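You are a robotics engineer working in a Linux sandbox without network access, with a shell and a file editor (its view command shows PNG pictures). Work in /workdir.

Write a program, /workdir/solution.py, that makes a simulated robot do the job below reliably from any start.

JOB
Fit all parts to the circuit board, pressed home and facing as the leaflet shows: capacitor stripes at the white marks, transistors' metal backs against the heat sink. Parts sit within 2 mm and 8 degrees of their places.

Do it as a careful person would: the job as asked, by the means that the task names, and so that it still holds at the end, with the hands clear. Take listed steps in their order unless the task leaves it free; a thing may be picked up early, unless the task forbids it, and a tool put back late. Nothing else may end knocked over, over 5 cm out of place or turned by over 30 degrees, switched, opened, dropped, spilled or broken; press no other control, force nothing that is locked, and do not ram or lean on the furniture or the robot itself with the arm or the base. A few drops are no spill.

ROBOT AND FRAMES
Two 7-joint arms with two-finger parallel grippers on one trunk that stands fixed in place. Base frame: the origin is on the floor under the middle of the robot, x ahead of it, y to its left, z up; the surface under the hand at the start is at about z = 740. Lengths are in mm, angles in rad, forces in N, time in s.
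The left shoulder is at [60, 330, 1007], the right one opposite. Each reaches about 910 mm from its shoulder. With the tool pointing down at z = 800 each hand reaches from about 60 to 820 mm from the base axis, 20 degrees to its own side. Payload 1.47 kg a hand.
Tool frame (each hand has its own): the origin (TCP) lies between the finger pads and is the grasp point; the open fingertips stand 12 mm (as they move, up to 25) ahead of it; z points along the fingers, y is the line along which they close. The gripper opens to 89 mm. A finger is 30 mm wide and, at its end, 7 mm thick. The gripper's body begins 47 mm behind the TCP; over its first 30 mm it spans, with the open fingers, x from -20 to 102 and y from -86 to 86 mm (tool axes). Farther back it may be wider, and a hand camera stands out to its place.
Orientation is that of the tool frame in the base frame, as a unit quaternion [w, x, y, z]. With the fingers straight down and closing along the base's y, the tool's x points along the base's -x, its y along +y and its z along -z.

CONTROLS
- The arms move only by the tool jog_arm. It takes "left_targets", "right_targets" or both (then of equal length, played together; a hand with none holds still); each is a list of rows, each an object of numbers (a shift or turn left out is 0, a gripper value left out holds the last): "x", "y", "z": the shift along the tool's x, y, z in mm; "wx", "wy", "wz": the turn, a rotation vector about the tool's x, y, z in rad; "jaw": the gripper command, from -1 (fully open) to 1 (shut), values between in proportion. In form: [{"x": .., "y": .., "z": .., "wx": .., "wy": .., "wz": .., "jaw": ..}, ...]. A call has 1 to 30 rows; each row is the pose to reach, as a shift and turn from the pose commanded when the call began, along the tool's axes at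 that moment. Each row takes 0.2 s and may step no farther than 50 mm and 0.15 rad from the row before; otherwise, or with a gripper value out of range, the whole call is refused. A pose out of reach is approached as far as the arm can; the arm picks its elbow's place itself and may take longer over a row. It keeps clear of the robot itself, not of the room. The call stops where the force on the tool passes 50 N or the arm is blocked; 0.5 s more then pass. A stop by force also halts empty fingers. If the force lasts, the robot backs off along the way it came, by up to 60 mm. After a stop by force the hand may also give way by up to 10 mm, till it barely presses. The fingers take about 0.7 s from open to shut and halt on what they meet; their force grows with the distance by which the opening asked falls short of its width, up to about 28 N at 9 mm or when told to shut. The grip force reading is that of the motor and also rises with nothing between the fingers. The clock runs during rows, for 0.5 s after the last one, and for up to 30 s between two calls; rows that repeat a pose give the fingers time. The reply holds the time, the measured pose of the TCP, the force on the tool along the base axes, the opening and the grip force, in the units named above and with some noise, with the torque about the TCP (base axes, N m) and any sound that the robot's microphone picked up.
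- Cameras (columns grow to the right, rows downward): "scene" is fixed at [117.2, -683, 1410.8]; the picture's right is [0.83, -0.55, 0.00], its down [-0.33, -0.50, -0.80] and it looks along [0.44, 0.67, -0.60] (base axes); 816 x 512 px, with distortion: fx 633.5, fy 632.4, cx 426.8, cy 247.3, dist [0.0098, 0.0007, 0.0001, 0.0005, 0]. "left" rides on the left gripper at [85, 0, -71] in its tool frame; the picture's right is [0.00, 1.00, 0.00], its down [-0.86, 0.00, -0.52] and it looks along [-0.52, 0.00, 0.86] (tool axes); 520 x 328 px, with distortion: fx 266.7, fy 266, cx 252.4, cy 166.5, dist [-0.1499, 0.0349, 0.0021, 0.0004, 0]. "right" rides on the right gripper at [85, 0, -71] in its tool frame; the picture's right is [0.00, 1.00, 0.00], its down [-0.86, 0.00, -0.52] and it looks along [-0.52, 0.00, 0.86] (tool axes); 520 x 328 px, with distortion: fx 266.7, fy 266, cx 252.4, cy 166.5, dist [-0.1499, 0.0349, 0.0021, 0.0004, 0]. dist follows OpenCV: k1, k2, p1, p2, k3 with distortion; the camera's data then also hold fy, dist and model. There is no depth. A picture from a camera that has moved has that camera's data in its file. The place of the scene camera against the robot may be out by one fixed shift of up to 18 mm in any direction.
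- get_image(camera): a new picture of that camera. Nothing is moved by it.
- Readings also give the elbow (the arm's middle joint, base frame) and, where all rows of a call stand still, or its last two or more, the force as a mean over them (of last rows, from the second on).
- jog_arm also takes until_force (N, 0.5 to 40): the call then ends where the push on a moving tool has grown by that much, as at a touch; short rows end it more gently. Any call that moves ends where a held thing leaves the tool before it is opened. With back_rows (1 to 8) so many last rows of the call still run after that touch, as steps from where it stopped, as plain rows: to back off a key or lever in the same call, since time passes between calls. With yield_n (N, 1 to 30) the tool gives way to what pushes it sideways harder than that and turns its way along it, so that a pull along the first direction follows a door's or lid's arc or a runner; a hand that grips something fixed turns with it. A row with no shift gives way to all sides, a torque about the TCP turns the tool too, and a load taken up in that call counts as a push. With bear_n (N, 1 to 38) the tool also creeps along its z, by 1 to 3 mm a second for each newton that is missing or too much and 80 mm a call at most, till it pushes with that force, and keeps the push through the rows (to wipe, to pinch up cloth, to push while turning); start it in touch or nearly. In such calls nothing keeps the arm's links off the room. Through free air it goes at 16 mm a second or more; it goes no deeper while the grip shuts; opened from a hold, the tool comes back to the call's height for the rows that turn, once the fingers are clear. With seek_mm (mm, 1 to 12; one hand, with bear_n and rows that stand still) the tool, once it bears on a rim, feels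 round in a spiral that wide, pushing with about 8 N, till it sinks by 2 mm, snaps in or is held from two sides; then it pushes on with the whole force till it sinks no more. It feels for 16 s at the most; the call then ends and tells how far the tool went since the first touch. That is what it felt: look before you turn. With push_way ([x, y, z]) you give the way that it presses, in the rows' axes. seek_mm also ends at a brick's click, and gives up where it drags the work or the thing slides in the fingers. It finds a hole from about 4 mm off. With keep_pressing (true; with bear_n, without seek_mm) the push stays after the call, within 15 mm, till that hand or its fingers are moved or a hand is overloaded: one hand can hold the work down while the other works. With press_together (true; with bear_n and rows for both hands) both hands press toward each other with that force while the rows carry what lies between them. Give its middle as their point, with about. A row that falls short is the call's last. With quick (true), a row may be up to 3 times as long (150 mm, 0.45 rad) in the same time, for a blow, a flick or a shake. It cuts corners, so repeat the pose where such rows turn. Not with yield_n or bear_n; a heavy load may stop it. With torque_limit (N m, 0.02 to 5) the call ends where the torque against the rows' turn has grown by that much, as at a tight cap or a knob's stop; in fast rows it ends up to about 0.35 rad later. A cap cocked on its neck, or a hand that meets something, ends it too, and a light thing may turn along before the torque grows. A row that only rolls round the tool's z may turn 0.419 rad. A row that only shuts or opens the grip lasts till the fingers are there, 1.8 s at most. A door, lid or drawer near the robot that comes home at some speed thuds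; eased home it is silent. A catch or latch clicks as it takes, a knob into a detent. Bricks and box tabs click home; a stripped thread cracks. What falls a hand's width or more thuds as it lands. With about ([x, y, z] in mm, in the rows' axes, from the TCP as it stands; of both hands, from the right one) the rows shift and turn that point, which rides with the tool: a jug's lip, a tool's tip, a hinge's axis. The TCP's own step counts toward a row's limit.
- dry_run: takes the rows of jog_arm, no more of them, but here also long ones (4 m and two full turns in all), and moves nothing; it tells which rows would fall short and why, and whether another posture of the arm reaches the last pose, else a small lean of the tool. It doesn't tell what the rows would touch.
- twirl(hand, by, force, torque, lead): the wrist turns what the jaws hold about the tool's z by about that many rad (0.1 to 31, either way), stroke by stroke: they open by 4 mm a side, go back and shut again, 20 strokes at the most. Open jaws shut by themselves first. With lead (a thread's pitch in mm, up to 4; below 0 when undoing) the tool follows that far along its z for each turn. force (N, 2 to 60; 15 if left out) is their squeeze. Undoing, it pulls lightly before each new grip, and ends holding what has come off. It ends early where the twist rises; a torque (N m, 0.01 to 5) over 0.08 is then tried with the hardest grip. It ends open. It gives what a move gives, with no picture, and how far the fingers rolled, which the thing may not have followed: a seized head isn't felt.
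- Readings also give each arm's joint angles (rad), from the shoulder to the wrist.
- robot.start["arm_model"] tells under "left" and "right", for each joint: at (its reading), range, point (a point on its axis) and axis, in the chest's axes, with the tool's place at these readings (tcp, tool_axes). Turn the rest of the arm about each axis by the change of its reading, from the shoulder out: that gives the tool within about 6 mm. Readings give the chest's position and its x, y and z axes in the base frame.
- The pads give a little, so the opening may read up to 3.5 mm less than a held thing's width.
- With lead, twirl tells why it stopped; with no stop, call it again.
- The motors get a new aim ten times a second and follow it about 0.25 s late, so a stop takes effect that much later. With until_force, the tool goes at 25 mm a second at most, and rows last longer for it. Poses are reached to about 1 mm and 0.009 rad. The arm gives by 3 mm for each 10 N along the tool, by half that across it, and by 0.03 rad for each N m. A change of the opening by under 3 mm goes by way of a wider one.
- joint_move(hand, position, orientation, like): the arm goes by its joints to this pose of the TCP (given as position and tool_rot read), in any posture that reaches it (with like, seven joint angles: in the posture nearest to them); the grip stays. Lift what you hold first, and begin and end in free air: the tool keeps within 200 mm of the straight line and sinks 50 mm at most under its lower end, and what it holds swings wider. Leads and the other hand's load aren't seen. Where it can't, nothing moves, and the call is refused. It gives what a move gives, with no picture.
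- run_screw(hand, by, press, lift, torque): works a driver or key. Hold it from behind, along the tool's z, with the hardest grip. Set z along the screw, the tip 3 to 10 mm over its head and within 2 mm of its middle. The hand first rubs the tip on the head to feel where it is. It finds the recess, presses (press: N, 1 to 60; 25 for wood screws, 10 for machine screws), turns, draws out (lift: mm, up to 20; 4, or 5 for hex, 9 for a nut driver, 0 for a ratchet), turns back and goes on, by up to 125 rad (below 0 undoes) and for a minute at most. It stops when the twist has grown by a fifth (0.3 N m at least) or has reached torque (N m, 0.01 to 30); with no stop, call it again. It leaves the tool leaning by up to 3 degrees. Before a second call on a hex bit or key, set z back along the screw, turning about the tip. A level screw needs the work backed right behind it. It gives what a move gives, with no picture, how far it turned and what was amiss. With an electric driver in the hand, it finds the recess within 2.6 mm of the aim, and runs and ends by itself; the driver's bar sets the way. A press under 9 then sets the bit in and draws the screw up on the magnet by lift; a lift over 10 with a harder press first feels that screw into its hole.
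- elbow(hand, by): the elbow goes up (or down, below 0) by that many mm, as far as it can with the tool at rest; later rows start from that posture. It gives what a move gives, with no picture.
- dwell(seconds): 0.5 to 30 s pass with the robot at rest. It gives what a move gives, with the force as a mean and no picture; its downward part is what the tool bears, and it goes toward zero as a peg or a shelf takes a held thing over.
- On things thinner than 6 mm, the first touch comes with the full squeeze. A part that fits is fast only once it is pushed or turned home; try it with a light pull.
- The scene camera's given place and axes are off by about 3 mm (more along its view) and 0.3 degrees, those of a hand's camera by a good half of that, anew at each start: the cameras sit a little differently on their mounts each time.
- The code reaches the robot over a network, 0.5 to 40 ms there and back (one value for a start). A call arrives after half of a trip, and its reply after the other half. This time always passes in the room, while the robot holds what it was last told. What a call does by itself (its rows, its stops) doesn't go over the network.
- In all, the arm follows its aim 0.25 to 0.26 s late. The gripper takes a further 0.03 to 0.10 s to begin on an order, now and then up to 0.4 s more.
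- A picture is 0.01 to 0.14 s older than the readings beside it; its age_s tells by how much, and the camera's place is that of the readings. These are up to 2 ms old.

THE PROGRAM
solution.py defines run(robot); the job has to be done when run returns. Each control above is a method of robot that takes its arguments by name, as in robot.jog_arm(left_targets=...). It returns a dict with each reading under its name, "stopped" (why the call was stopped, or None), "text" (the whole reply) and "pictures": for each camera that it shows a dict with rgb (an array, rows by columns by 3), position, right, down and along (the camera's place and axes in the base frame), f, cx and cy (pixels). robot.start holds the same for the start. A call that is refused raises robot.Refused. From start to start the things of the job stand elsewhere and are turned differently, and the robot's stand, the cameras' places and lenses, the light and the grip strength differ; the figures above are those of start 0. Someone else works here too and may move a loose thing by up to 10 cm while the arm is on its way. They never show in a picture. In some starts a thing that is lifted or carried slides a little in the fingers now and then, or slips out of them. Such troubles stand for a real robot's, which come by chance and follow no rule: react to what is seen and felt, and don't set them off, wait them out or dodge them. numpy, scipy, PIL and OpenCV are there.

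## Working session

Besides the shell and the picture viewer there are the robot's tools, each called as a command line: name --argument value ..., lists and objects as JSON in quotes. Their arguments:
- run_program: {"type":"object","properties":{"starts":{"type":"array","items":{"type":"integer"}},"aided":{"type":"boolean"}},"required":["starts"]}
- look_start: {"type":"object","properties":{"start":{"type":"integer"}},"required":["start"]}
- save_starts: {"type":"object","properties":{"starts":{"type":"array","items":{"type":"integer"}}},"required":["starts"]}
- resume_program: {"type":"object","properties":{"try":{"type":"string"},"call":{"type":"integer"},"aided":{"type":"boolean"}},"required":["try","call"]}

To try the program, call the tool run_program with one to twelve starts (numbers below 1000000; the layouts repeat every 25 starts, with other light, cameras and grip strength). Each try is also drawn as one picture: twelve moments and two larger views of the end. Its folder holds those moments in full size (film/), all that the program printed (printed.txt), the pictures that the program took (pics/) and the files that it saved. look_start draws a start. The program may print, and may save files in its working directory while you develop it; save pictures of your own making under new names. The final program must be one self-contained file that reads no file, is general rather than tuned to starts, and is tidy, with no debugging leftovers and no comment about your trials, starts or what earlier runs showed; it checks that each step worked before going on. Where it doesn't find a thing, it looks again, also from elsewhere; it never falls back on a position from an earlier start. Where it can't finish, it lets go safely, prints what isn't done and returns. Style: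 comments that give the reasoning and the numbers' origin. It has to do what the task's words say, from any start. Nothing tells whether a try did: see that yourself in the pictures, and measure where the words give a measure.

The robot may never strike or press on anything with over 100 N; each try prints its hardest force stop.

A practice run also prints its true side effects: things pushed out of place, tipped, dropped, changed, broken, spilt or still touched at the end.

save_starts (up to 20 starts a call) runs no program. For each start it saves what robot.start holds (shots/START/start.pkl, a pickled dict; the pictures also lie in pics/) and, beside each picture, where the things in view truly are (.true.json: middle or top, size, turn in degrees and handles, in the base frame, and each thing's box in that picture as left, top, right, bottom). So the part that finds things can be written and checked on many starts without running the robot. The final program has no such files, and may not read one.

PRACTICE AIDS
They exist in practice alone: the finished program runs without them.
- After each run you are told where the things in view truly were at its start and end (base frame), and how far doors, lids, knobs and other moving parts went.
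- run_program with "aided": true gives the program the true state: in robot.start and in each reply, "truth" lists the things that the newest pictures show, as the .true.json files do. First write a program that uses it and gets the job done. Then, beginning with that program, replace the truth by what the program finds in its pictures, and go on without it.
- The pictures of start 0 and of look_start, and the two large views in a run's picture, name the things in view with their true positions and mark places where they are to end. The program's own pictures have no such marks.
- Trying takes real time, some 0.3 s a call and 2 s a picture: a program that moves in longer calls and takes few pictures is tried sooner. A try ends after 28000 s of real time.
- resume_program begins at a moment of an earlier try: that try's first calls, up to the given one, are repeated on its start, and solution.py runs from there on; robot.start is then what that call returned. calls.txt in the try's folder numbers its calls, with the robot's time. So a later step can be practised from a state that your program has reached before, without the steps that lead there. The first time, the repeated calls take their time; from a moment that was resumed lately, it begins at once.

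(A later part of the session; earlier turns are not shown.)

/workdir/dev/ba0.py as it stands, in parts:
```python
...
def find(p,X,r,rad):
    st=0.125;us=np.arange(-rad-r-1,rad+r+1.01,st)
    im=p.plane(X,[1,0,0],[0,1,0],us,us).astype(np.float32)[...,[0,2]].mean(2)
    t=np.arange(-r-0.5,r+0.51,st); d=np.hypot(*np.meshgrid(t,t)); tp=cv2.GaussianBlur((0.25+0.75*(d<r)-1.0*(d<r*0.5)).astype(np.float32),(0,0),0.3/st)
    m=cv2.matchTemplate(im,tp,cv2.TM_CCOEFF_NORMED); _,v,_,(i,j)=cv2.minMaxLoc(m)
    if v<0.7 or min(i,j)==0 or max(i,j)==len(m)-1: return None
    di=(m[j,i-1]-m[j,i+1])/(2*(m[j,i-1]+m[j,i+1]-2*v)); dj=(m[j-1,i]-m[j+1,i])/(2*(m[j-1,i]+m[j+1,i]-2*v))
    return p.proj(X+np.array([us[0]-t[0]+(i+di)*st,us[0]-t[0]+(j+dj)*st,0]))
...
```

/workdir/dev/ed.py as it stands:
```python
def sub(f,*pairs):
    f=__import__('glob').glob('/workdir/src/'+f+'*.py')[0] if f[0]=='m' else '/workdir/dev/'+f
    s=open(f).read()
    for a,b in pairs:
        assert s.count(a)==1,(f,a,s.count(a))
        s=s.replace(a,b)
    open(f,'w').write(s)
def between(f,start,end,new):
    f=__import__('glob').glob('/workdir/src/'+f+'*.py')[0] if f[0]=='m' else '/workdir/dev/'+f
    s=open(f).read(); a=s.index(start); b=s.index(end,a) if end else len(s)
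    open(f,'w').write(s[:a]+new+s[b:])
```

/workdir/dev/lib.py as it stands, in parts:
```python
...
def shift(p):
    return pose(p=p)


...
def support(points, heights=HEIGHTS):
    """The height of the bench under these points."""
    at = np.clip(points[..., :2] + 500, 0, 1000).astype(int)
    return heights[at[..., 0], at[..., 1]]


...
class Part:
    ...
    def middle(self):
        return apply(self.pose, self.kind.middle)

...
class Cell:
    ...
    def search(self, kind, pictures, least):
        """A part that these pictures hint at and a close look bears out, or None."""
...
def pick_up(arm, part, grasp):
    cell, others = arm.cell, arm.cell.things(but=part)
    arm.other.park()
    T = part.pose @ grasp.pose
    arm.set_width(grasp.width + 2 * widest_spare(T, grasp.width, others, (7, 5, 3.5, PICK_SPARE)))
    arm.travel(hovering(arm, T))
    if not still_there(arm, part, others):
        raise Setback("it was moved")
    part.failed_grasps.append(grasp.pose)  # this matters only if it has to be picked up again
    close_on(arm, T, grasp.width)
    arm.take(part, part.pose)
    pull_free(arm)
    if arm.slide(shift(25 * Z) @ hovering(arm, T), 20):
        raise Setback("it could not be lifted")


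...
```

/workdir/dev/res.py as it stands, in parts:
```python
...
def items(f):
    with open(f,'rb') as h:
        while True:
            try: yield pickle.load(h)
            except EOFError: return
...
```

```bash
cd /workdir; cut -c1-190 runs/032_start121/log.txt | head -70
```

```text
   356  fill ######## transistor4 cpu 1 real 170 call 226 MEM113
   356    look_at transistor [-20. 138. -15.] z[-0.98 -0.2  -0.01]
   366     = locate logic card q1.63 c1.95[1.5 2.3 1.3] o0.57 lead589 d[-0.6 -0.7 -1.6] 1.1deg ERR[-0.3 -0.3  1.7] yaw-1 tilt2(0)
   366     = locate transistor q1.61 c0.78[1.  0.4 0.8] o0.56 lead214 d[ 0.1 -0.5  0.5] 1.6deg ERR[ 0.3 -0.7  2.4] yaw1 tilt2(90)
   366   shove  MEM155
   375    #233 joint_move left F [-0.7, -0.1, -0.1] w 88.8 [-14.9 107.  106.5] 
   376    #234 joint_move left F [0.5, -1.3, 0.1] w 88.8 [ 17.1 138.3  61.8] 
   378    #235 jog_arm left F [0.6, -0.7, 0.0] w 0.1 [ 17.2 137.8  61.8] 
   380    #236 jog_arm left F [-0.3, 0.1, 1.0] w 0.1 [ 17.1 138.   16.1] 
   382    #237 jog_arm left F [-0.4, 0.6, -0.3] w 0.1 [ 18.8 138.2   7.2] stopped in row 9 (left hand): FORCE
   383    #238 jog_arm left F [-0.1, 0.0, -0.1] w 0.1 [ 18.6 138.3   8.3] 
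   387    #239 jog_arm left F [0.1, -1.6, 1.1] w 0.1 [-40.  138.4   9.1] stopped in row 12 (left hand): FORCE
   388    #240 jog_arm left F [0.0, -0.6, -0.5] w 0.1 [-38.6 138.8  59.5] 
   388   recover 
   398    search transistor 4 pictures 0.9
   398     found transistor [-62. 137. -17.] ERR[ 0.5 -0.5  0.2] yaw1 tilt1(90) MEM213
   398     look_at transistor [-62. 137. -17.] z[-1.    0.08 -0.01]
   410      = locate logic card q1.67 c1.89[2.3 1.8 0.8] o0.58 lead590 d[-0.3  0.2 -0.6] 2.0deg ERR[-0.6 -0.2  1. ] yaw0 tilt1(0)
   410      = locate transistor q1.59 c0.51[0.4 1.  0. ] o0.58 lead368 d[-0.1  0.2  1.4] 2.2deg ERR[ 0.4 -0.4  1.6] yaw0 tilt2(90)
   410   shove 
   419    #256 joint_move left F [0.8, -0.6, 0.5] w 88.7 [-37.7 164.4 109.3] 
   420    #257 joint_move left F [-0.7, 0.2, -1.0] w 88.7 [-20.4 137.   59.2] 
   422    #258 jog_arm left F [0.0, -0.1, -0.6] w 0.0 [-20.9 137.1  59.4] 
   424    #259 jog_arm left F [0.0, -0.6, -0.1] w 0.0 [-19.6 137.6  13.8] 
   426    #260 jog_arm left F [0.6, -1.3, 1.0] w 0.0 [-21.5 137.9   4.6] stopped in row 8 (left hand): FORCE
   427    #261 jog_arm left F [0.6, 0.3, -0.4] w 0.0 [-21.4 137.2   5.9] 
   432    #262 jog_arm left F [0.7, 0.0, 1.8] w 0.0 [-104.9  137.3    6.2] 
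   433    #263 jog_arm left F [-0.2, 0.3, -0.3] w 0.0 [-105.   138.2   58.6] 
   433   recover 
   444    search transistor 4 pictures 0.9
   444     found transistor [-135.  133.  -16.] ERR[ 0.1 -0.3  1.2] yaw-2 tilt2(90)
   444     look_at transistor [-135.  133.  -16.] z[-1.   -0.06 -0.04]
   455      = locate transistor q1.63 c0.46[0.2 0.3 0.8] o0.60 lead536 d[-0.1 -0.4  0.4] 3.3deg ERR[-0.  -0.5  1.4] yaw-0 tilt0(90)
   455   pick_up left w16.0 cost11.2 z[-1.  0. -0.] y[ 0. -1. -0.] tip[-0.9  0.  33. ] lean1
   461    = still_there True q1.61 c0.62[0.6] o0.56 lead0
   466     let_go 
   471     SETBACK the fingers did not close on it as they should
   471   recover 
   471    look_at transistor [-135.  133.  -16.] z[-1.   -0.08 -0.01]
   478     = locate transistor q1.53 c0.39[0.2 0.3 0.7] o0.58 lead504 d[ 0.3 -0.6  0.3] 2.4deg ERR[ 0.3 -0.1  1.9] yaw-1 tilt1(90)
   478   pick_up left w16.0 cost14.6 z[-1.  0. -0.] y[ 0. -1. -0.] tip[-0.2  0.  33. ] lean4
   484    = still_there True q1.69 c0.58[0.6] o0.60 lead0
   490     let_go 
   494     SETBACK the fingers did not close on it as they should
   494   recover 
   494    look_at transistor [-135.  132.  -15.] z[-1.   -0.08 -0.03]
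   503     = locate transistor q1.43 c0.25[ 0.2 -0.2  0.7] o0.57 lead485 d[ 0.2 -0.1  0.2] 2.3deg ERR[-0.5 -0.1  2. ] yaw-0 tilt1(90)
   503   pick_up left w34.0 cost15.4 z[-1.  0.  0.] y[-0.  0. -1.] tip[ -2.9 -15.9   8. ] lean0
   512    = still_there True q1.40 c0.82[0.8] o0.49 lead0
   518     let_go 
   523     SETBACK the fingers did not close on it as they should
   523   recover 
   523    look_at transistor [-134.  132.  -15.] z[-0.99 -0.1  -0.01]
   532     = locate transistor q1.57 c0.46[ 0.7 -0.1  0.7] o0.58 lead473 d[ 7.1 -0.4 -0.8] 4.5deg ERR[-0.5 -0.   1. ] yaw-0 tilt-1(90)
   532   pick_up left w16.0 cost17.2 z[-1.  0. -0.] y[ 0. -1. -0.] tip[-0.9  0.  33. ] lean2
   538    = still_there True q1.61 c0.62[0.6] o0.56 lead0
   544     let_go 
   548     SETBACK the fingers did not close on it as they should
   548   recover 
   560    search transistor 4 pictures 0.9
   560     found transistor [-129.  141.  -11.] ERR[-0.2 -0.3  0.5] yaw-63 tilt1(90)
   560     look_at transistor [-129.  141.  -11.] z[-0.98 -0.2  -0.01]
   576      = locate logic card q1.63 c1.51[0.8 1.8] o0.57 lead271 d[ 0.5  0.5 -0. ] 1.4deg ERR[-0.1  0.3  1. ] yaw-0 tilt2(0)
   576      = locate transistor q1.04 c-0.21[ 0.9 -1.1 -0.3] o0.53 lead115 d[0.1 0.4 0.3] 3.0deg ERR[-0.  -0.   0.8] yaw-81 tilt1(90)
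   584      = locate logic card q1.60 c1.73[0.9 1.7 1.7 1.8] o0.56 lead524 d[-0.  -0.6  0.2] 1.7deg ERR[-0.2 -0.3  1.2] yaw0 tilt1(0)
   584      = locate transistor q1.09 c-0.05[ 0.8 -1.1 -0.3  0.5] o0.52 lead146 d[0.3 0.2 0.4] 3.2deg ERR[ 0.1 -0.1  0.9] yaw-90 tilt1(90)
   584   pick_up right w5.0 cost5.7 z[ 0.   0.5 -0.9] y[-1. -0. -0.] tip[ 0.  -8.5 10.4] lean61
   595    = still_there True q0.95 c0.80[0.8] o0.33 lead0
   601    = close_on width 5.0 of 5.0 off [ 0.8 -0.   0.5]
   605   inspect right
```

```bash
cd /workdir; cat > /tmp/pk.py <<'E'
import re,glob,collections
st=collections.defaultdict(lambda:[0,0])
for f in sorted(glob.glob('runs/01[7-9]_*/log.txt')+glob.glob('runs/0[23]*_*/log.txt')):
    now=None; cur=None; loc=''; at=''
    for l in open(f):
        m=re.search(r'######## (\D+)\d',l)
        if m: now=m.group(1)
        if now and 'locate '+now in l: loc=l[l.find('ERR'):].strip()
        if 'look_at' in l: at=l[l.find('['):l.find(']')+1]
        if ' pick_up' in l: cur=l.strip()
        elif cur and ('= close_on' in l or 'SETBACK' in l):
            ok='= close_on' in l
            if 'moved' not in l:
                w=re.search(r' w(\S+)',cur).group(1); st[now,w][ok]+=1
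                if now=='transistor' and w=='16.0' and '026_start106' not in f: print('OK ' if ok else 'BAD',f[5:17],at,cur[cur.find('cost'):].replace('  ',' '),loc[:22],l[l.find('off'):].strip() if ok else l[-25:-1])
            cur=None
print({k:v for k,v in st.items() if v[0]})
E
python3 /tmp/pk.py | sed 's/ y\[[^]]*\]//' | cut -c1-700
```

```text
OK  017_start1/l [-91. 309.  17.] cost6.5 z[-1. 0. -0.] tip[-0.9 0. -5. ] lean2 ERR[-0.3 -0.6  1.1] ya off [ 0.8  0.8 -0.4]
OK  017_start1/l [ -50. -306.   -5.] cost10.5 z[1. 0. 0.] tip[ 0.2 0. -5. ] lean3 ERR[ 0.3 -0.   0.8] ya off [-0.1  0.6 -0.4]
OK  017_start11/ [ 56. 247.  -4.] cost6.3 z[-1. 0. -0.] tip[-0.9 0. -5. ] lean0 ERR[ 0.9 -0.3  1. ] ya off [-0.1  0.5  0.4]
OK  017_start11/ [-28. 303.  -4.] cost11.4 z[1. 0. 0.] tip[ 0.2 0. 33. ] lean3 ERR[ 0.8 -0.1  0.6] ya off [-0.4 -0.3  0.3]
OK  017_start3/l [ 66. 261.  -3.] cost6.7 z[-1. 0. -0.] tip[-0.2 0. -5. ] lean2 ERR[-1.1 -0.   0.6] ya off [-1.5  0.9 -1.1]
OK  017_start3/l [ 59. 207.  -4.] cost6.7 z[-1. 0. -0.] tip[-0.2 0. -5. ] lean3 ERR[-0.5 -0.8  0.7] ya off [-0.3 -0.4 -0.8]
OK  017_start3/l [  7. 264.  -4.] cost6.3 z[1. 0. 0.] tip[ 0.9 0. -5. ] lean1 ERR[-0.6 -0.6  0.8] ya off [-0.3 -0.8 -1.8]
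OK  017_start3/l [ 47. 243.  -4.] cost6.4 z[1. 0. 0.] tip[ 0.9 0. -5. ] lean2 ERR[-1.   0.3  1. ] ya off [-0.   0.4 -1.9]
OK  017_start5/l [-24. 230.  -4.] cost6.5 z[1. 0. 0.] tip[ 0.9 0. -5. ] lean1 ERR[-0.5 -0.3  0.5] ya off [-0.6 -1.2 -0.2]
OK  020_start1/l [ -22. -248.   15.] cost1.1 z[ 0. 0. -1.] tip[0. 0. 3.5] lean5 ERR[ 0.3 -0.8  0.7] ya off [ 0.9 -0.5 -1.7]
OK  020_start18/ [ 52. 279.  -4.] cost6.3 z[-1. 0. -0.] tip[-0.9 0. -5. ] lean1 ERR[-0.6  0.7  1.3] ya off [-0.3  0.4 -0.8]
OK  021_start38/ [41. 56.  2.] cost6.3 z[1. 0. 0.] tip[ 0.9 0. -5. ] lean0 ERR[-0.3  0.4  0.9] ya off [-0.6  0.4  0.1]
OK  021_start38/ [ 16. 268.  -4.] cost6.2 z[1. 0. 0.] tip[ 0.9 0. -5. ] lean2 ERR[0.1 0.5 2. ] yaw-1 off [ 0.4  0.3 -0.4]
OK  021_start47/ [ -5. 181.   8.] cost1.9 z[ 0.3 0. -1. ] tip[ 0.3 0. 12.8] lean18 ERR[0.  0.6 0. ] yaw-0 off [0.6 0.  0.7]
OK  021_start48/ [ -5. 277.   8.] cost1.6 z[ 0.3 0. -1. ] tip[1.3 0. 9. ] lean14 ERR[ 0.1 -0.   0.5] ya off [ 0.4  0.2 -0.2]
OK  024_start105 [-19. 224.  -4.] cost6.8 z[1. 0. 0.] tip[ 0.2 0. -5. ] lean5 ERR[-0.9 -0.6  1.1] ya off [-1.8 -0.1 -2.1]
OK  024_start105 [ 43. 289.  -4.] cost17.5 z[1. 0. 0.] tip[ 0.9 0. 26. ] lean4 ERR[-0.3 -0.5  1.2] ya off [-1.  -1.  -0.6]
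OK  024_start105 [-38. 309.  -4.] cost20.5 z[1. 0. 0.] tip[ 0.9 0. 26. ] lean3 ERR[-0.8 -0.5  0.6] ya off [ 0.7 -0.5 -1. ]
OK  024_start105 [-50. 188.  -4.] cost17.2 z[1. 0. 0.] tip[ 0.9 0. 14. ] lean1 ERR[-0.8  0.1  1. ] ya off [ 1.  -0.3 -0.5]
OK  024_start105 [-32. 312.  -3.] cost20.1 z[1. 0. 0.] tip[ 0.9 0. 14. ] lean1 ERR[-0.7 -0.1  1.7] ya off [ 0.8 -0.4  0.1]
OK  024_start105 [-29. 209.  -2.] cost23.6 z[1. 0. 0.] tip[ 0.2 0. 14. ] lean3 ERR[-1.   0.7  1. ] ya off [-0.9 -0.2 -0.5]
OK  024_start105 [ -2. 310.  -4.] cost17.2 z[1. 0. 0.] tip[ 0.9 0. 14. ] lean1 ERR[-1.2  0.2  1.4] ya off [ 0.8  1.3 -0.2]
OK  024_start105 [-27. 258.  -4.] cost17.6 z[1. 0. 0.] tip[ 0.9 0. 26. ] lean3 ERR[-1.1  0.5  0.9] ya off [ 0.9  0.2 -0.9]
OK  024_start105 [ 11. 293.  -2.] cost20.8 z[1. 0. 0.] tip[0.2 0. 2. ] lean4 ERR[ 0.5 -0.2  0.8] ya off [-0.4  0.6 -1.5]
OK  024_start122 [ -5. 277.   8.] cost1.6 z[ 0.3 0. -1. ] tip[1.3 0. 9. ] lean16 ERR[ 0.3 -0.   0.1] ya off [-0.7 -0.3  0.2]
OK  026_start101 [ -5. 277.   8.] cost1.9 z[ 0.3 0. -1. ] tip[1.3 0. 9. ] lean14 ERR[-1.  -0.4  0.9] ya off [-0.4  0.8 -0.5]
OK  026_start102 [-20. 337.  -4.] cost7.3 z[-1. 0. -0.] tip[-0.2 0. -5. ] lean1 ERR[1.  0.  0.4] yaw-0 off [-1.3  0.1  0.6]
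OK  026_start102 [ -3. 129.  -4.] cost13.2 z[-1. 0. -0.] tip[-0.2 0. 30. ] lean44 ERR[ 0.5 -0.1  0.8] ya off [ 0.4 -0.7  0.5]
OK  026_start116 [ -20. -248.   -5.] cost6.3 z[1. 0. 0.] tip[ 0.9 0. -5. ] lean1 ERR[0.9 0.4 1. ] yaw1  off [ 0.  -0.5 -0.9]
OK  031_start120 [-19. 207.  -4.] cost6.7 z[-1. 0. -0.] tip[-0.2 0. -5. ] lean2 ERR[-0.  -0.1  0.9] ya off [ 0.1 -0.3 -1.2]
OK  031_start120 [  4. 203.  -4.] cost6.4 z[-1. 0. -0.] tip[-0.9 0. -5. ] lean2 ERR[1.6 1.2 1.6] yaw1  off [-0.   0.1  0.1]
OK  031_start123 [ -6. 325.   8.] cost1.8 z[ 0.3 0. -1. ] tip[1.3 0. 9. ] lean16 ERR[-1.2 -0.   0.6] ya off [ 0.4 -0.7  0.4]
BAD 032_start121 [-135.  133.  -16.] cost11.2 z[-1. 0. -0.] tip[-0.9 0. 33. ] lean1 ERR[-0.  -0.5  1.4] ya ose on it as they should
BAD 032_start121 [-135.  133.  -16.] cost14.6 z[-1. 0. -0.] tip[-0.2 0. 33. ] lean4 ERR[ 0.3 -0.1  1.9] ya ose on it as they should
BAD 032_start121 [-134.  132.  -15.] cost17.2 z[-1. 0. -0.] tip[-0.9 0. 33. ] lean2 ERR[-0.5 -0.   1. ] ya ose on it as they should
{('transistor', '5.0'): [1, 284], ('heat sink', '37.6'): [1, 42], ('capacitor', '25.0'): [2, 351], ('relay', '27.4'): [5, 118], ('choke', '26.0'): [6, 73], ('terminal', '26.0'): [3, 125], ('yellow fuse', '29.0'): [6, 92], ('orange fuse', '29.0'): [3, 73], ('logic card', '1.6'): [2, 78], ('transistor', '16.0'): [5, 46], ('logic card', '36.0'): [1, 4], ('logic card', '47.0'): [1, 2], ('choke', '12.6'): [5, 11], ('choke', '27.0'): [1, 0], ('orange fuse', '41.0'): [2, 0], ('orange fuse', '31.0'): [1, 0], ('orange fuse', '22.0'): [2, 4], ('orange fuse', '30.0'): [1, 4], ('yellow fuse', '8.6'): [2, 28], ('heat sink', '16.0'): [1, 0], ('orange fuse', '32.0'): [1, 1], ('transistor', '34.0'): [1, 4],
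```

```bash
cd /workdir/dev; python3 - <<'E'
from ed import *
sub('m8',('''    part.failed_grasps.append(grasp.pose)  # this''','''    if part.failed_grasps and part.middle[2] < support(part.middle) + 6:
        T = shift(-2.5 * Z) @ T  # heights may be out by so much, and the fingers have then shut just over a flat part
    part.failed_grasps.append(grasp.pose)  # this'''))
E
cd ..; cat src/m0*.py src/m2*.py
```

```text
"""Fits the fifteen loose parts to the controller board, in the leaflet's order.

Each arm first calibrates its camera on the board's solder rings; from then on all is
reckoned in the board's frame (origin in the middle of its top face, x away from the
robot, y to the left, z up; mm and rad). Parts are found by fitting solid models to
several pictures. A part is picked up, measured in the fingers by the other hand's
camera, passed to the other hand if it is held the wrong way for fitting, pressed home
and looked at once more. Sizes and colours were measured in the hand cameras' pictures.
"""
import contextlib
import copy
import functools
import itertools

import cv2
import numpy as np
from scipy.sparse.csgraph import dijkstra
from scipy.spatial import KDTree
from scipy.spatial.transform import Rotation

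cv2.setNumThreads(1)
inv = np.linalg.inv
norm = np.linalg.norm
rad = np.radians
X, Y, Z = np.eye(3)
DOWN = np.diag([-1.0, 1.0, -1.0])  # the tool's axes with the fingers straight down
RANDOM = np.random.default_rng(0)


class Setback(Exception):
    """A step did not work; the part has to be looked for again."""


class NoWay(Setback):
    """An arm can't get to a pose. Nothing was touched, so another pose may be tried."""


# ---------------------------------------------------------------- geometry

def unit(v):
    v = np.asarray(v, float)
    return v / (norm(v, axis=-1, keepdims=True) + 1e-12)


def cross(a, b):
    """np.cross along the last axis, without its overhead."""
    return a[..., [1, 2, 0]] * b[..., [2, 0, 1]] - a[..., [2, 0, 1]] * b[..., [1, 2, 0]]


def turn(vector):
    """Rotation matrices from rotation vectors."""
    vector = np.array(vector, float)
    return Rotation.from_rotvec(vector.reshape(-1, 3)).as_matrix().reshape(vector.shape + (3,))


def angle(R):
    """By how much rotation matrices (or poses) turn."""
    return np.arccos(np.clip((R[..., 0, 0] + R[..., 1, 1] + R[..., 2, 2] - 1) / 2, -1, 1))


def pose(R=np.eye(3), p=(0, 0, 0)):
    """4 x 4 poses from rotations and positions; either may be a stack."""
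    R, p = np.asarray(R, float), np.asarray(p, float)
    T = np.zeros(np.broadcast_shapes(R.shape[:-2], p.shape[:-1]) + (4, 4))
    T[..., :3, :3], T[..., :3, 3], T[..., 3, 3] = R, p, 1
    return T


def shift(p):
    return pose(p=p)


def apply(T, points):
    """Points of a pose's own frame, in the frame that the pose is given in."""
    points = np.asarray(points, float)
    place = T[..., :3, 3] if points.ndim == 1 else T[..., None, :3, 3]
    return points @ T[..., :3, :3].swapaxes(-1, -2) + place


def facing(z, x):
    """The rotation with this z axis and an x axis as near to x as can be."""
    z = unit(z)
    y = unit(np.cross(z, x))
    return np.stack([np.cross(y, z), y, z], -1)


def compass(azimuth, elevation=0.0):
    azimuth, elevation = np.broadcast_arrays(azimuth, elevation)
    flat = np.cos(elevation)
    return np.stack([flat * np.cos(azimuth), flat * np.sin(azimuth), np.sin(elevation)], -1)


def box(x, y, z, stuff=0):
    """A box from its three ranges: a pose whose last row holds half sizes and a material."""
    ends = np.array([x, y, z], float)
    b = shift(ends.mean(1))
    b[3] = *abs(ends[:, 1] - ends[:, 0]) / 2, stuff
    return b


def placed(T, boxes):
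    """Boxes moved by a pose, or by each of a stack of poses."""
    out = np.empty(np.broadcast_shapes(T.shape[:-2] + (1, 4, 4), boxes.shape))
    out[..., :3, :] = T[..., None, :3, :3] @ boxes[..., :3, :]
    out[..., :3, 3] += T[..., None, :3, 3]
    out[..., 3, :] = boxes[..., 3, :]
    return out


def gaps(A, B, far=30.0):
    """For each set of boxes in the stack A, its least gap to the boxes B (up to far).

    B is one set or a stack like A. The gap is the widest one along the fifteen
    separating axes: never more than the true distance, and below 0 on overlap.
    """
    most = max(1, 100000 // max(1, A.shape[1] * B.shape[-3] + 10))
    if len(A) > most:  # in portions, to keep the memory small
        return np.concatenate([gaps(A[k:k + most], B if B.ndim == 3 else B[k:k + most], far)
                               for k in range(0, len(A), most)])
    least = np.full(len(A), float(far))
    span_a, span_b = ((abs(S[..., :3, :3]) @ S[..., 3, :3, None])[..., 0] for S in (A, B))
    near = True
    for k in range(3):
        apart = abs(A[..., :, None, k, 3] - B[..., None, :, k, 3])
        near = near & (apart - span_a[..., :, None, k] - span_b[..., None, :, k] < far)
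    n, i, j = np.nonzero(near)
    a, b = A[n, i], B[j] if B.ndim == 3 else B[n, j]
    C = a[:, :3, :3].swapaxes(1, 2) @ b[:, :3, :3]
    t = (b[:, None, :3, 3] - a[:, None, :3, 3]) @ a[:, :3, :3]
    own, other = np.broadcast_to(np.eye(3), C.shape), C.swapaxes(1, 2)
    crossed = unit(np.cross(own[:, :, None], other[:, None]).reshape(-1, 9, 3) + 1e-7)
    axes = np.concatenate([own, other, crossed], 1)
    wide = (abs(axes @ t.swapaxes(1, 2)) - abs(axes) @ a[:, 3, :3, None]
            - abs(axes @ C) @ b[:, 3, :3, None])
    np.minimum.at(least, n, wide.max((1, 2)))
    return least


def cast(eye, rays, boxes):
    """How far unit rays from eye go till they meet a box (10 m at most), and that box's material."""
    rays, depth, stuff = np.float32(rays.T), np.full(len(rays), 1e4, np.float32), np.zeros(len(rays), int)
    for b in np.float32(boxes):
        to, reach = b[:3, 3] - np.float32(eye), norm(b[3, :3])
        k = np.flatnonzero(to @ rays > (np.sqrt(to @ to - reach ** 2) if to @ to > reach ** 2 else -np.inf))
        if len(k):
            slope = 1 / (b[:3, :3].T @ rays[:, k] + 1e-9)
            middle, half = (to @ b[:3, :3])[:, None] * slope, b[3, :3, None] * abs(slope)
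            enter, leave = (middle - half).max(0), (middle + half).min(0)
            hit = (enter < leave) & (enter > 0) & (enter < depth[k])
            depth[k[hit]], stuff[k[hit]] = enter[hit], b[3, 3]
    return depth, stuff


def gauss_newton(residuals, x, rounds=4):
    for _ in range(rounds):
        r = residuals(x)
        J = np.array([(residuals(x + 1e-3 * e) - r) / 1e-3 for e in np.eye(len(x))]).T
        x = x - np.linalg.lstsq(J, r, rcond=None)[0]
    return x


def spread_out(features, cost, count, taken=(), enough=1.0):
    """Indices of cheap candidates whose features differ from each other's and from those taken."""
    chosen, taken = [], list(taken)
    for _ in range(min(count, len(cost))):
        apart = np.min([norm(features - t, axis=1) for t in taken] + [np.full(len(cost), enough)], 0)
        chosen.append(int(np.argmax(apart - 0.25 * cost)))
        taken.append(features[chosen[-1]])
    return chosen


# ---------------------------------------------------------------- the parts
# A part's frame has its origin where it meets the board (or its socket), and the board's
# axes when it faces as the leaflet shows.

class Prism:
    """A convex outline (anticlockwise, in the two axes after axis) drawn out along axis."""

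    def __init__(self, outline, axis, span, stuff, edges=True):
        self.stuff = stuff
        low, high = (np.roll(np.c_[np.full(len(outline), s), outline], axis, 1) for s in span)
        n = len(outline)
        self.corners = np.r_[low, high]
        self.faces = [np.array([low[k - 1], low[k], high[k], high[k - 1]]) for k in range(n)] + [low[::-1], high]
        self.normals = np.array([unit(np.cross(f[1] - f[0], f[2] - f[1])) for f in self.faces])
        self.offsets = np.array([f[0] @ m for f, m in zip(self.faces, self.normals)])
        m = self.normals
        self.edges = [e for k in range(n) for e in ((low[k - 1], low[k], m[k], m[n]),
                                                    (high[k - 1], high[k], m[k], m[n + 1]),
                                                    (low[k], high[k], m[k], m[(k + 1) % n])) if edges]

    def depth(self, points):
        """How deep points lie inside."""
        return (self.offsets - points @ self.normals.T).min(-1)


def block(x, y, z, stuff, edges=True):
    return Prism([(x[0], y[0]), (x[1], y[0]), (x[1], y[1]), (x[0], y[1])], 2, z, stuff, edges)


def rod(centre, radius, axis, span, stuff, sides=24):
    return Prism(centre + radius * compass(np.arange(sides) * 2 * np.pi / sides)[:, :2], axis, span, stuff)


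def about(middle, size):
    return middle - size / 2, middle + size / 2


def pins(ys, length, thick=1.1, wide=1.1, top=0):
    return [block(about(0, thick), about(y, wide), (-length, top), PIN) for y in ys]


def even_fractions(n):
    """n points spread evenly over the unit square (the R2 sequence)."""
    return (0.5 + np.arange(n)[:, None] * [0.7548776662, 0.5698402910]) % 1


AROUND = compass(2.399963 * np.arange(200), np.arcsin(np.linspace(-0.995, 0.995, 200)))  # even directions
CUBE_TURNS = Rotation.create_group("O").as_matrix()
HALF_TURNS = np.array([np.eye(3), turn(np.pi * X), turn(np.pi * Y), turn(np.pi * Z)])


class Kind:
    """A kind of part: its looks, its bulk, where the pads may take it and where it belongs.

    boxes: its bulk. holds: (closing axis, width, box that the pads may press on, extra cost).
    lookalikes: turns about its middle that leave the outline much the same.
    either_way: it may also be fitted turned by half a turn.
    back: the material of a broad face, which may be nearly all that shows of it.
    """

    def __init__(self, name, prisms, boxes, holds, homes, lookalikes, either_way=False, back=None, spacing=1.0):
        self.name, self.prisms, self.boxes, self.holds = name, prisms, np.array(boxes), holds
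        self.homes = [shift(p) for p in homes]
        self.round = len(holds) > 6  # the pads may take it from any side
        self.ways = [np.eye(4), pose(turn(np.pi * Z))] if either_way else [np.eye(4)]
        self.corners = np.concatenate([p.corners for p in prisms])
        self.pin_length, self.height = -self.corners[:, 2].min(), self.corners[:, 2].max()
        self.on_legs = min(p.corners[:, 2].min() for p in prisms if p.stuff != PIN) > 0  # its body stays off the board
        self.middle = self.boxes[0, :3, 3]
        self.radius = norm(self.corners - self.middle, axis=1).max()
        self.lookalikes = shift(self.middle) @ pose(lookalikes) @ shift(-self.middle)
        self.materials = sorted({p.stuff for p in prisms})
        self.sample_faces(spacing)
        self.sample_edges(1.3 * spacing)
        main = np.bincount(self.layers, self.areas).argmax()  # the material that shows most
        self.boxes[:, 3, 3] = self.stuff = self.materials[main]
        self.looks = [main] + ([self.materials.index(back)] if back else [])

    def buried(self, points, own, depth):
        return np.any([p.depth(points) > depth for p in self.prisms if p is not own], 0)

    def sample_faces(self, spacing):
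        """Points spread over the outer surface, and a few of them for quick searches."""
        rows = []
        for prism in self.prisms:
            for face, normal in zip(prism.faces, prism.normals):
                a, b = face[1:-1] - face[0], face[2:] - face[0]
                areas = np.cumsum(norm(np.cross(a, b), axis=1)) / 2
                n = int(np.ceil(areas[-1] / spacing ** 2))
                k = np.searchsorted(areas, (np.arange(n) + 0.5) / n * areas[-1])
                f = even_fractions(n)
                f = np.where(f.sum(1, keepdims=True) > 1, 1 - f, f)
                points = face[0] + f[:, :1] * a[k] + f[:, 1:] * b[k]
                points = points[~self.buried(points + 0.02 * normal, prism, 0)]
                rest = *normal, areas[-1] / n, self.materials.index(prism.stuff)
                rows.append(np.c_[points, np.tile(rest, (len(points), 1))])
        rows = np.concatenate(rows)
        # In a k-d tree's order neighbours follow each other, so that every n-th point makes an even sample.
        rows = rows[KDTree(rows * (1, 1, 1, 10, 10, 10, 0, 1000), leafsize=1).indices]
        self.points, self.normals, self.areas = rows[:, :3], rows[:, 3:6], rows[:, 6]
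        self.layers = rows[:, 7].astype(int)  # which of its materials each point is of
        # Pins and marks tell which way a part faces, so they get more than their share of weight and points.
        shares = np.bincount(self.layers, self.areas) / self.areas.sum()
        self.areas *= np.clip(shares ** -0.5 / 2.5, 1, 5)[self.layers]
        density = np.bincount(self.layers, self.areas)[self.layers] ** -0.5
        total = np.cumsum(self.areas * density)
        self.few = np.searchsorted(total, (np.arange(400) + 0.5) / 400 * total[-1])
        self.few_areas = np.float32([np.maximum(self.normals[self.few] @ d, 0) * total[-1] / 400 / density[self.few]
                                     * ~self.hidden(self.points[self.few], 200 * d) for d in AROUND])

    def sample_edges(self, spacing):
        """Points on the edges: place, direction, the two faces' normals and the length they stand for."""
        rows = []
        for prism in (p for p in self.prisms if p.edges):
            own = []
            for a, b, m1, m2 in prism.edges:
                n = int(np.ceil(norm(b - a) / spacing))
                own += [np.r_[a + (k + 0.5) / n * (b - a), unit(b - a), m1, m2, norm(b - a) / n]
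                        for k in range(n) if norm(b - a) > 0.7]
            own = np.array(own)
            # An edge that runs over another prism is buried just outside both of its faces.
            sunk = self.buried(own[:, :3] + 0.1 * (own[:, 6:9] + own[:, 9:12]), prism, 0)
            rows.append(own[~sunk])
        self.edges = np.concatenate(rows)

    def hidden(self, points, eye):
        """Which of its points the part itself hides from an eye (all in its own frame)."""
        hidden = np.zeros(len(points), bool)
        for prism in (p for p in self.prisms if np.ptp(p.corners, axis=0).min() > 1.2):
            start = prism.normals @ points.T - prism.offsets[:, None] + 0.15
            end = (prism.normals @ eye - prism.offsets + 0.15)[:, None]
            t = start / (start - end + 1e-9)
            enter = np.where(start > 0, np.where(end < 0, t, 2), 0).max(0)
            hidden |= enter < np.where((start <= 0) & (end > 0), t, 1).min(0)
        return hidden


def hold(axis, x, y, z, extra=0.0):
    bulk = box(x, y, z)
    return np.eye(3)[axis], 2 * bulk[3, axis], bulk, extra


def transistor():
    body = (-2.5, 2.5), (-8, 8), (3.5, 24.5)
    plate = block((2, 2.6), (-6.8, 6.8), (4.7, 24.3), METAL)
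    prisms = [block(*body, BLACK), plate] + pins((-5.45, 0, 5.45), 8.5, 0.6, 1.2, 3.5)
    # Pads on its flat faces keep to the upper half, so that some of the body shows beside them.
    holds = [hold(0, *body[:2], (12.5, 24.5)), hold(1, *body, 0.5)]
    return Kind("transistor", prisms, [box(*body), box((-0.5, 0.5), (-6, 6), (-8.5, 3.5))], holds,
                [(38.35, y, 0) for y in (54, 18, -18, -54)], HALF_TURNS, back=METAL, spacing=0.7)


def heat_sink():
    body = (-9.7, 9.7), (-74.7, 74.7), (0, 37.6)
    fins = block((-6, 9.75), (-72.7, 72.7), (-0.05, 37.65), FINS, edges=False)
    return Kind("heat sink", [block(*body, GOLD), fins] + pins((-64, 64), 8, 2.6, 2.6),
                [box(*body)] + [box((-1.5, 1.5), about(y, 3), (-8, 0)) for y in (-64, 64)],
                [hold(0, *body), hold(2, *body)], [(52, 0, 0)], HALF_TURNS, back=GOLD, spacing=2.0)


def capacitor():
    stripe = 12.6 * compass(rad(np.linspace(57, 123, 5)))[:, :2]
    prisms = [rod((0, 0), 12.5, 2, (0, 32), BLUE), rod((0, 0), 10.3, 2, (31.5, 32.1), WHITE),
              Prism(stripe, 2, (1.5, 31), WHITE), block((-4.3, 4.3), (8, 12.5), (31.5, 32.3), WHITE)] + pins((-5, 5), 6)
    # Three slabs stand for the round can.
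    slabs = [placed(pose(turn(rad(a) * Z)), box((-12.5, 12.5), (-6, 6), (0, 32))[None])[0] for a in (0, 60, 120)]
    holds = [(compass(a), 25, placed(pose(turn(a * Z)), box((-12.5, 12.5), (-1, 1), (1, 31))[None])[0], 0)
             for a in rad(np.arange(0, 180, 15))]
    spins = turn(rad(np.arange(0, 360, 20))[:, None] * Z)
    return Kind("capacitor", prisms, slabs + [box((-0.7, 0.7), (-5.7, 5.7), (-6, 0))], holds,
                [(-2, y, 0) for y in (80, 40, 0)], np.r_[spins, turn(np.pi * X) @ spins])


def relay():
    body = (-13.7, 13.7), (-13.7, 13.7), (0, 24.5)
    blades = [block(about(8, 0.8), about(0, 6.3), (-9.5, 0), PIN)] + [
        block(about(x, 6.3), about(y, 0.8), (-9.5, 0), PIN) for x, y in ((-1.2, 8.5), (-1.2, -8.5), (-7.5, 0))]
    text = [block(about(x, 3.8), about(0, length), (24, 24.55), PRINT, False) for x, length in ((2.7, 15), (-2.7, 21))]
    holds = [hold(0, *body), hold(1, *body), hold(2, (-9, 8), (-8, 8), (-9.5, 24.5), 4)]
    return Kind("relay", [block(*body, BLACK)] + blades + text, [box(*body), box((-11, 8.5), (-9, 9), (-9.5, 0))],
                holds, [(-2, -82, 10.5)], CUBE_TURNS)


def choke():
    foot = (-8, 8), (-13, 13), (0, 2.5)
    prisms = [rod((0, 15.7), 12.6, 0, (-5, 5), COPPER), block(*foot, BLACK)] + pins((-8, 8), 6, 1.3, 1.3)
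    slab = box((-6.5, 6.5), (-13, 13), (-6.2, 6.2))
    ring = [placed(pose(turn(rad(a) * X), 15.7 * Z), slab[None])[0] for a in (0, 60, 120)]
    holds = [hold(0, (-6.3, 6.3), (-8, 8), (8, 25.5)), hold(1, (-5, 5), (-13, 13), (0, 17))]
    return Kind("choke", prisms, ring + [box(*foot), box((-0.7, 0.7), (-8.7, 8.7), (-6, 0))], holds,
                [(-2, -40, 0)], turn(rad(np.arange(0, 360, 30))[:, None] * X), either_way=True)


def terminal():
    body = (-7, 7), (-13, 13), (0, 18)
    prisms = ([Prism([(0, -7), (11, -7), (18, -4), (18, 7), (0, 7)], 1, (-13, 13), GREEN)]
              + pins((-6.5, 6.5), 6, 1.2, 1.2)
              + [block((-7.1, -6.5), about(y, 7), (2.5, 9.5), BLACK) for y in (-6.5, 6.5)]
              + [rod((1.5, y), 3, 2, (17.5, 19), METAL, 12) for y in (-6.5, 6.5)])
    holds = [hold(0, (-7, 7), (-13, 13), (0, 11)), hold(1, (-6, 7), (-13, 13), (0, 18)),
             hold(2, (-1, 1), (-7, 7), (-6, 19), 5)]
    return Kind("terminal", prisms, [box(*body), box((-0.7, 0.7), (-7.2, 7.2), (-6, 0))], holds,
                [(-52, y, 0) for y in (84, 48)], CUBE_TURNS[abs(CUBE_TURNS[:, 1, 1]) > 0.5])


def fuse(name, stuff, y):
    body = (-4.3, 4.3), (-14.5, 14.5), (0, 21)
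    prisms = ([block((-3.6, 3.6), (-14.5, 14.5), (0, 18), stuff), block((-4.4, 4.4), (-14.5, 14.5), (18, 21), stuff)]
              + pins((-8.25, 8.25), 9, 0.8, 8))
    return Kind(name, prisms, [box(*body), box((-0.5, 0.5), (-12.3, 12.3), (-9, 0))],
                [hold(0, *body), hold(1, *body), hold(2, (-0.5, 0.5), (-12, 12), (-9, 21), 4)],
                [(-50, y, 10.5)], CUBE_TURNS[CUBE_TURNS[:, 0, 0] > 0.5], either_way=True)


def logic_card():
    sheet = (-0.8, 0.8), (-18, 18), (0, 26)
    header, chip = ((-2.5, 2.5), (-17, 17), (0, 3)), ((-3.3, -0.5), (-7, 7), (8.3, 22.3))
    tabs = [block((-0.8, 0.8), y, (-7, 0), GOLD) for y in ((-15, -6.2), (-1.1, 15))]
    pads = [block((-1.1, -0.5), about(y, 4.4), about(z, 2.4), GILT, False)
            for y in (-12.7, 12.7) for z in (8.2, 13, 17.8, 22.6)]
    return Kind("logic card", [block(*sheet, RED), block(*header, BLACK), block(*chip, BLACK)] + tabs + pads,
                [box(*sheet), box(*header), box(*chip), box((-0.8, 0.8), (-15, 15), (-7, 0))],
                [hold(0, *sheet), hold(1, *sheet, 0.5)], [(-50, 2, 8.5)], HALF_TURNS)


def kinds_in_order():
    """The kinds of parts in the order of the leaflet's steps."""
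    return [transistor(), heat_sink(), capacitor(), relay(), choke(), terminal(),
            fuse("yellow fuse", YELLOW, -83), fuse("orange fuse", ORANGE, -44), logic_card()]


class Part:
    """One part, where it was last seen."""

    def __init__(self, kind, T):
        self.kind, self.pose = kind, T
        self.home = None  # its place on the board, once it is fitted
        self.lead = 0.0  # how sure it is which way it faces
        self.failed_grasps, self.setbacks = [], 0

    @property
    def fitted(self):
        return self.home is not None

    @property
    def middle(self):
        return apply(self.pose, self.kind.middle)

    @property
    def standing(self):
        """Whether its pins point down, to within 65 degrees."""
        return self.pose[2, 2] > np.cos(rad(65))

    def boxes(self):
        return placed(self.pose, self.kind.boxes)
```

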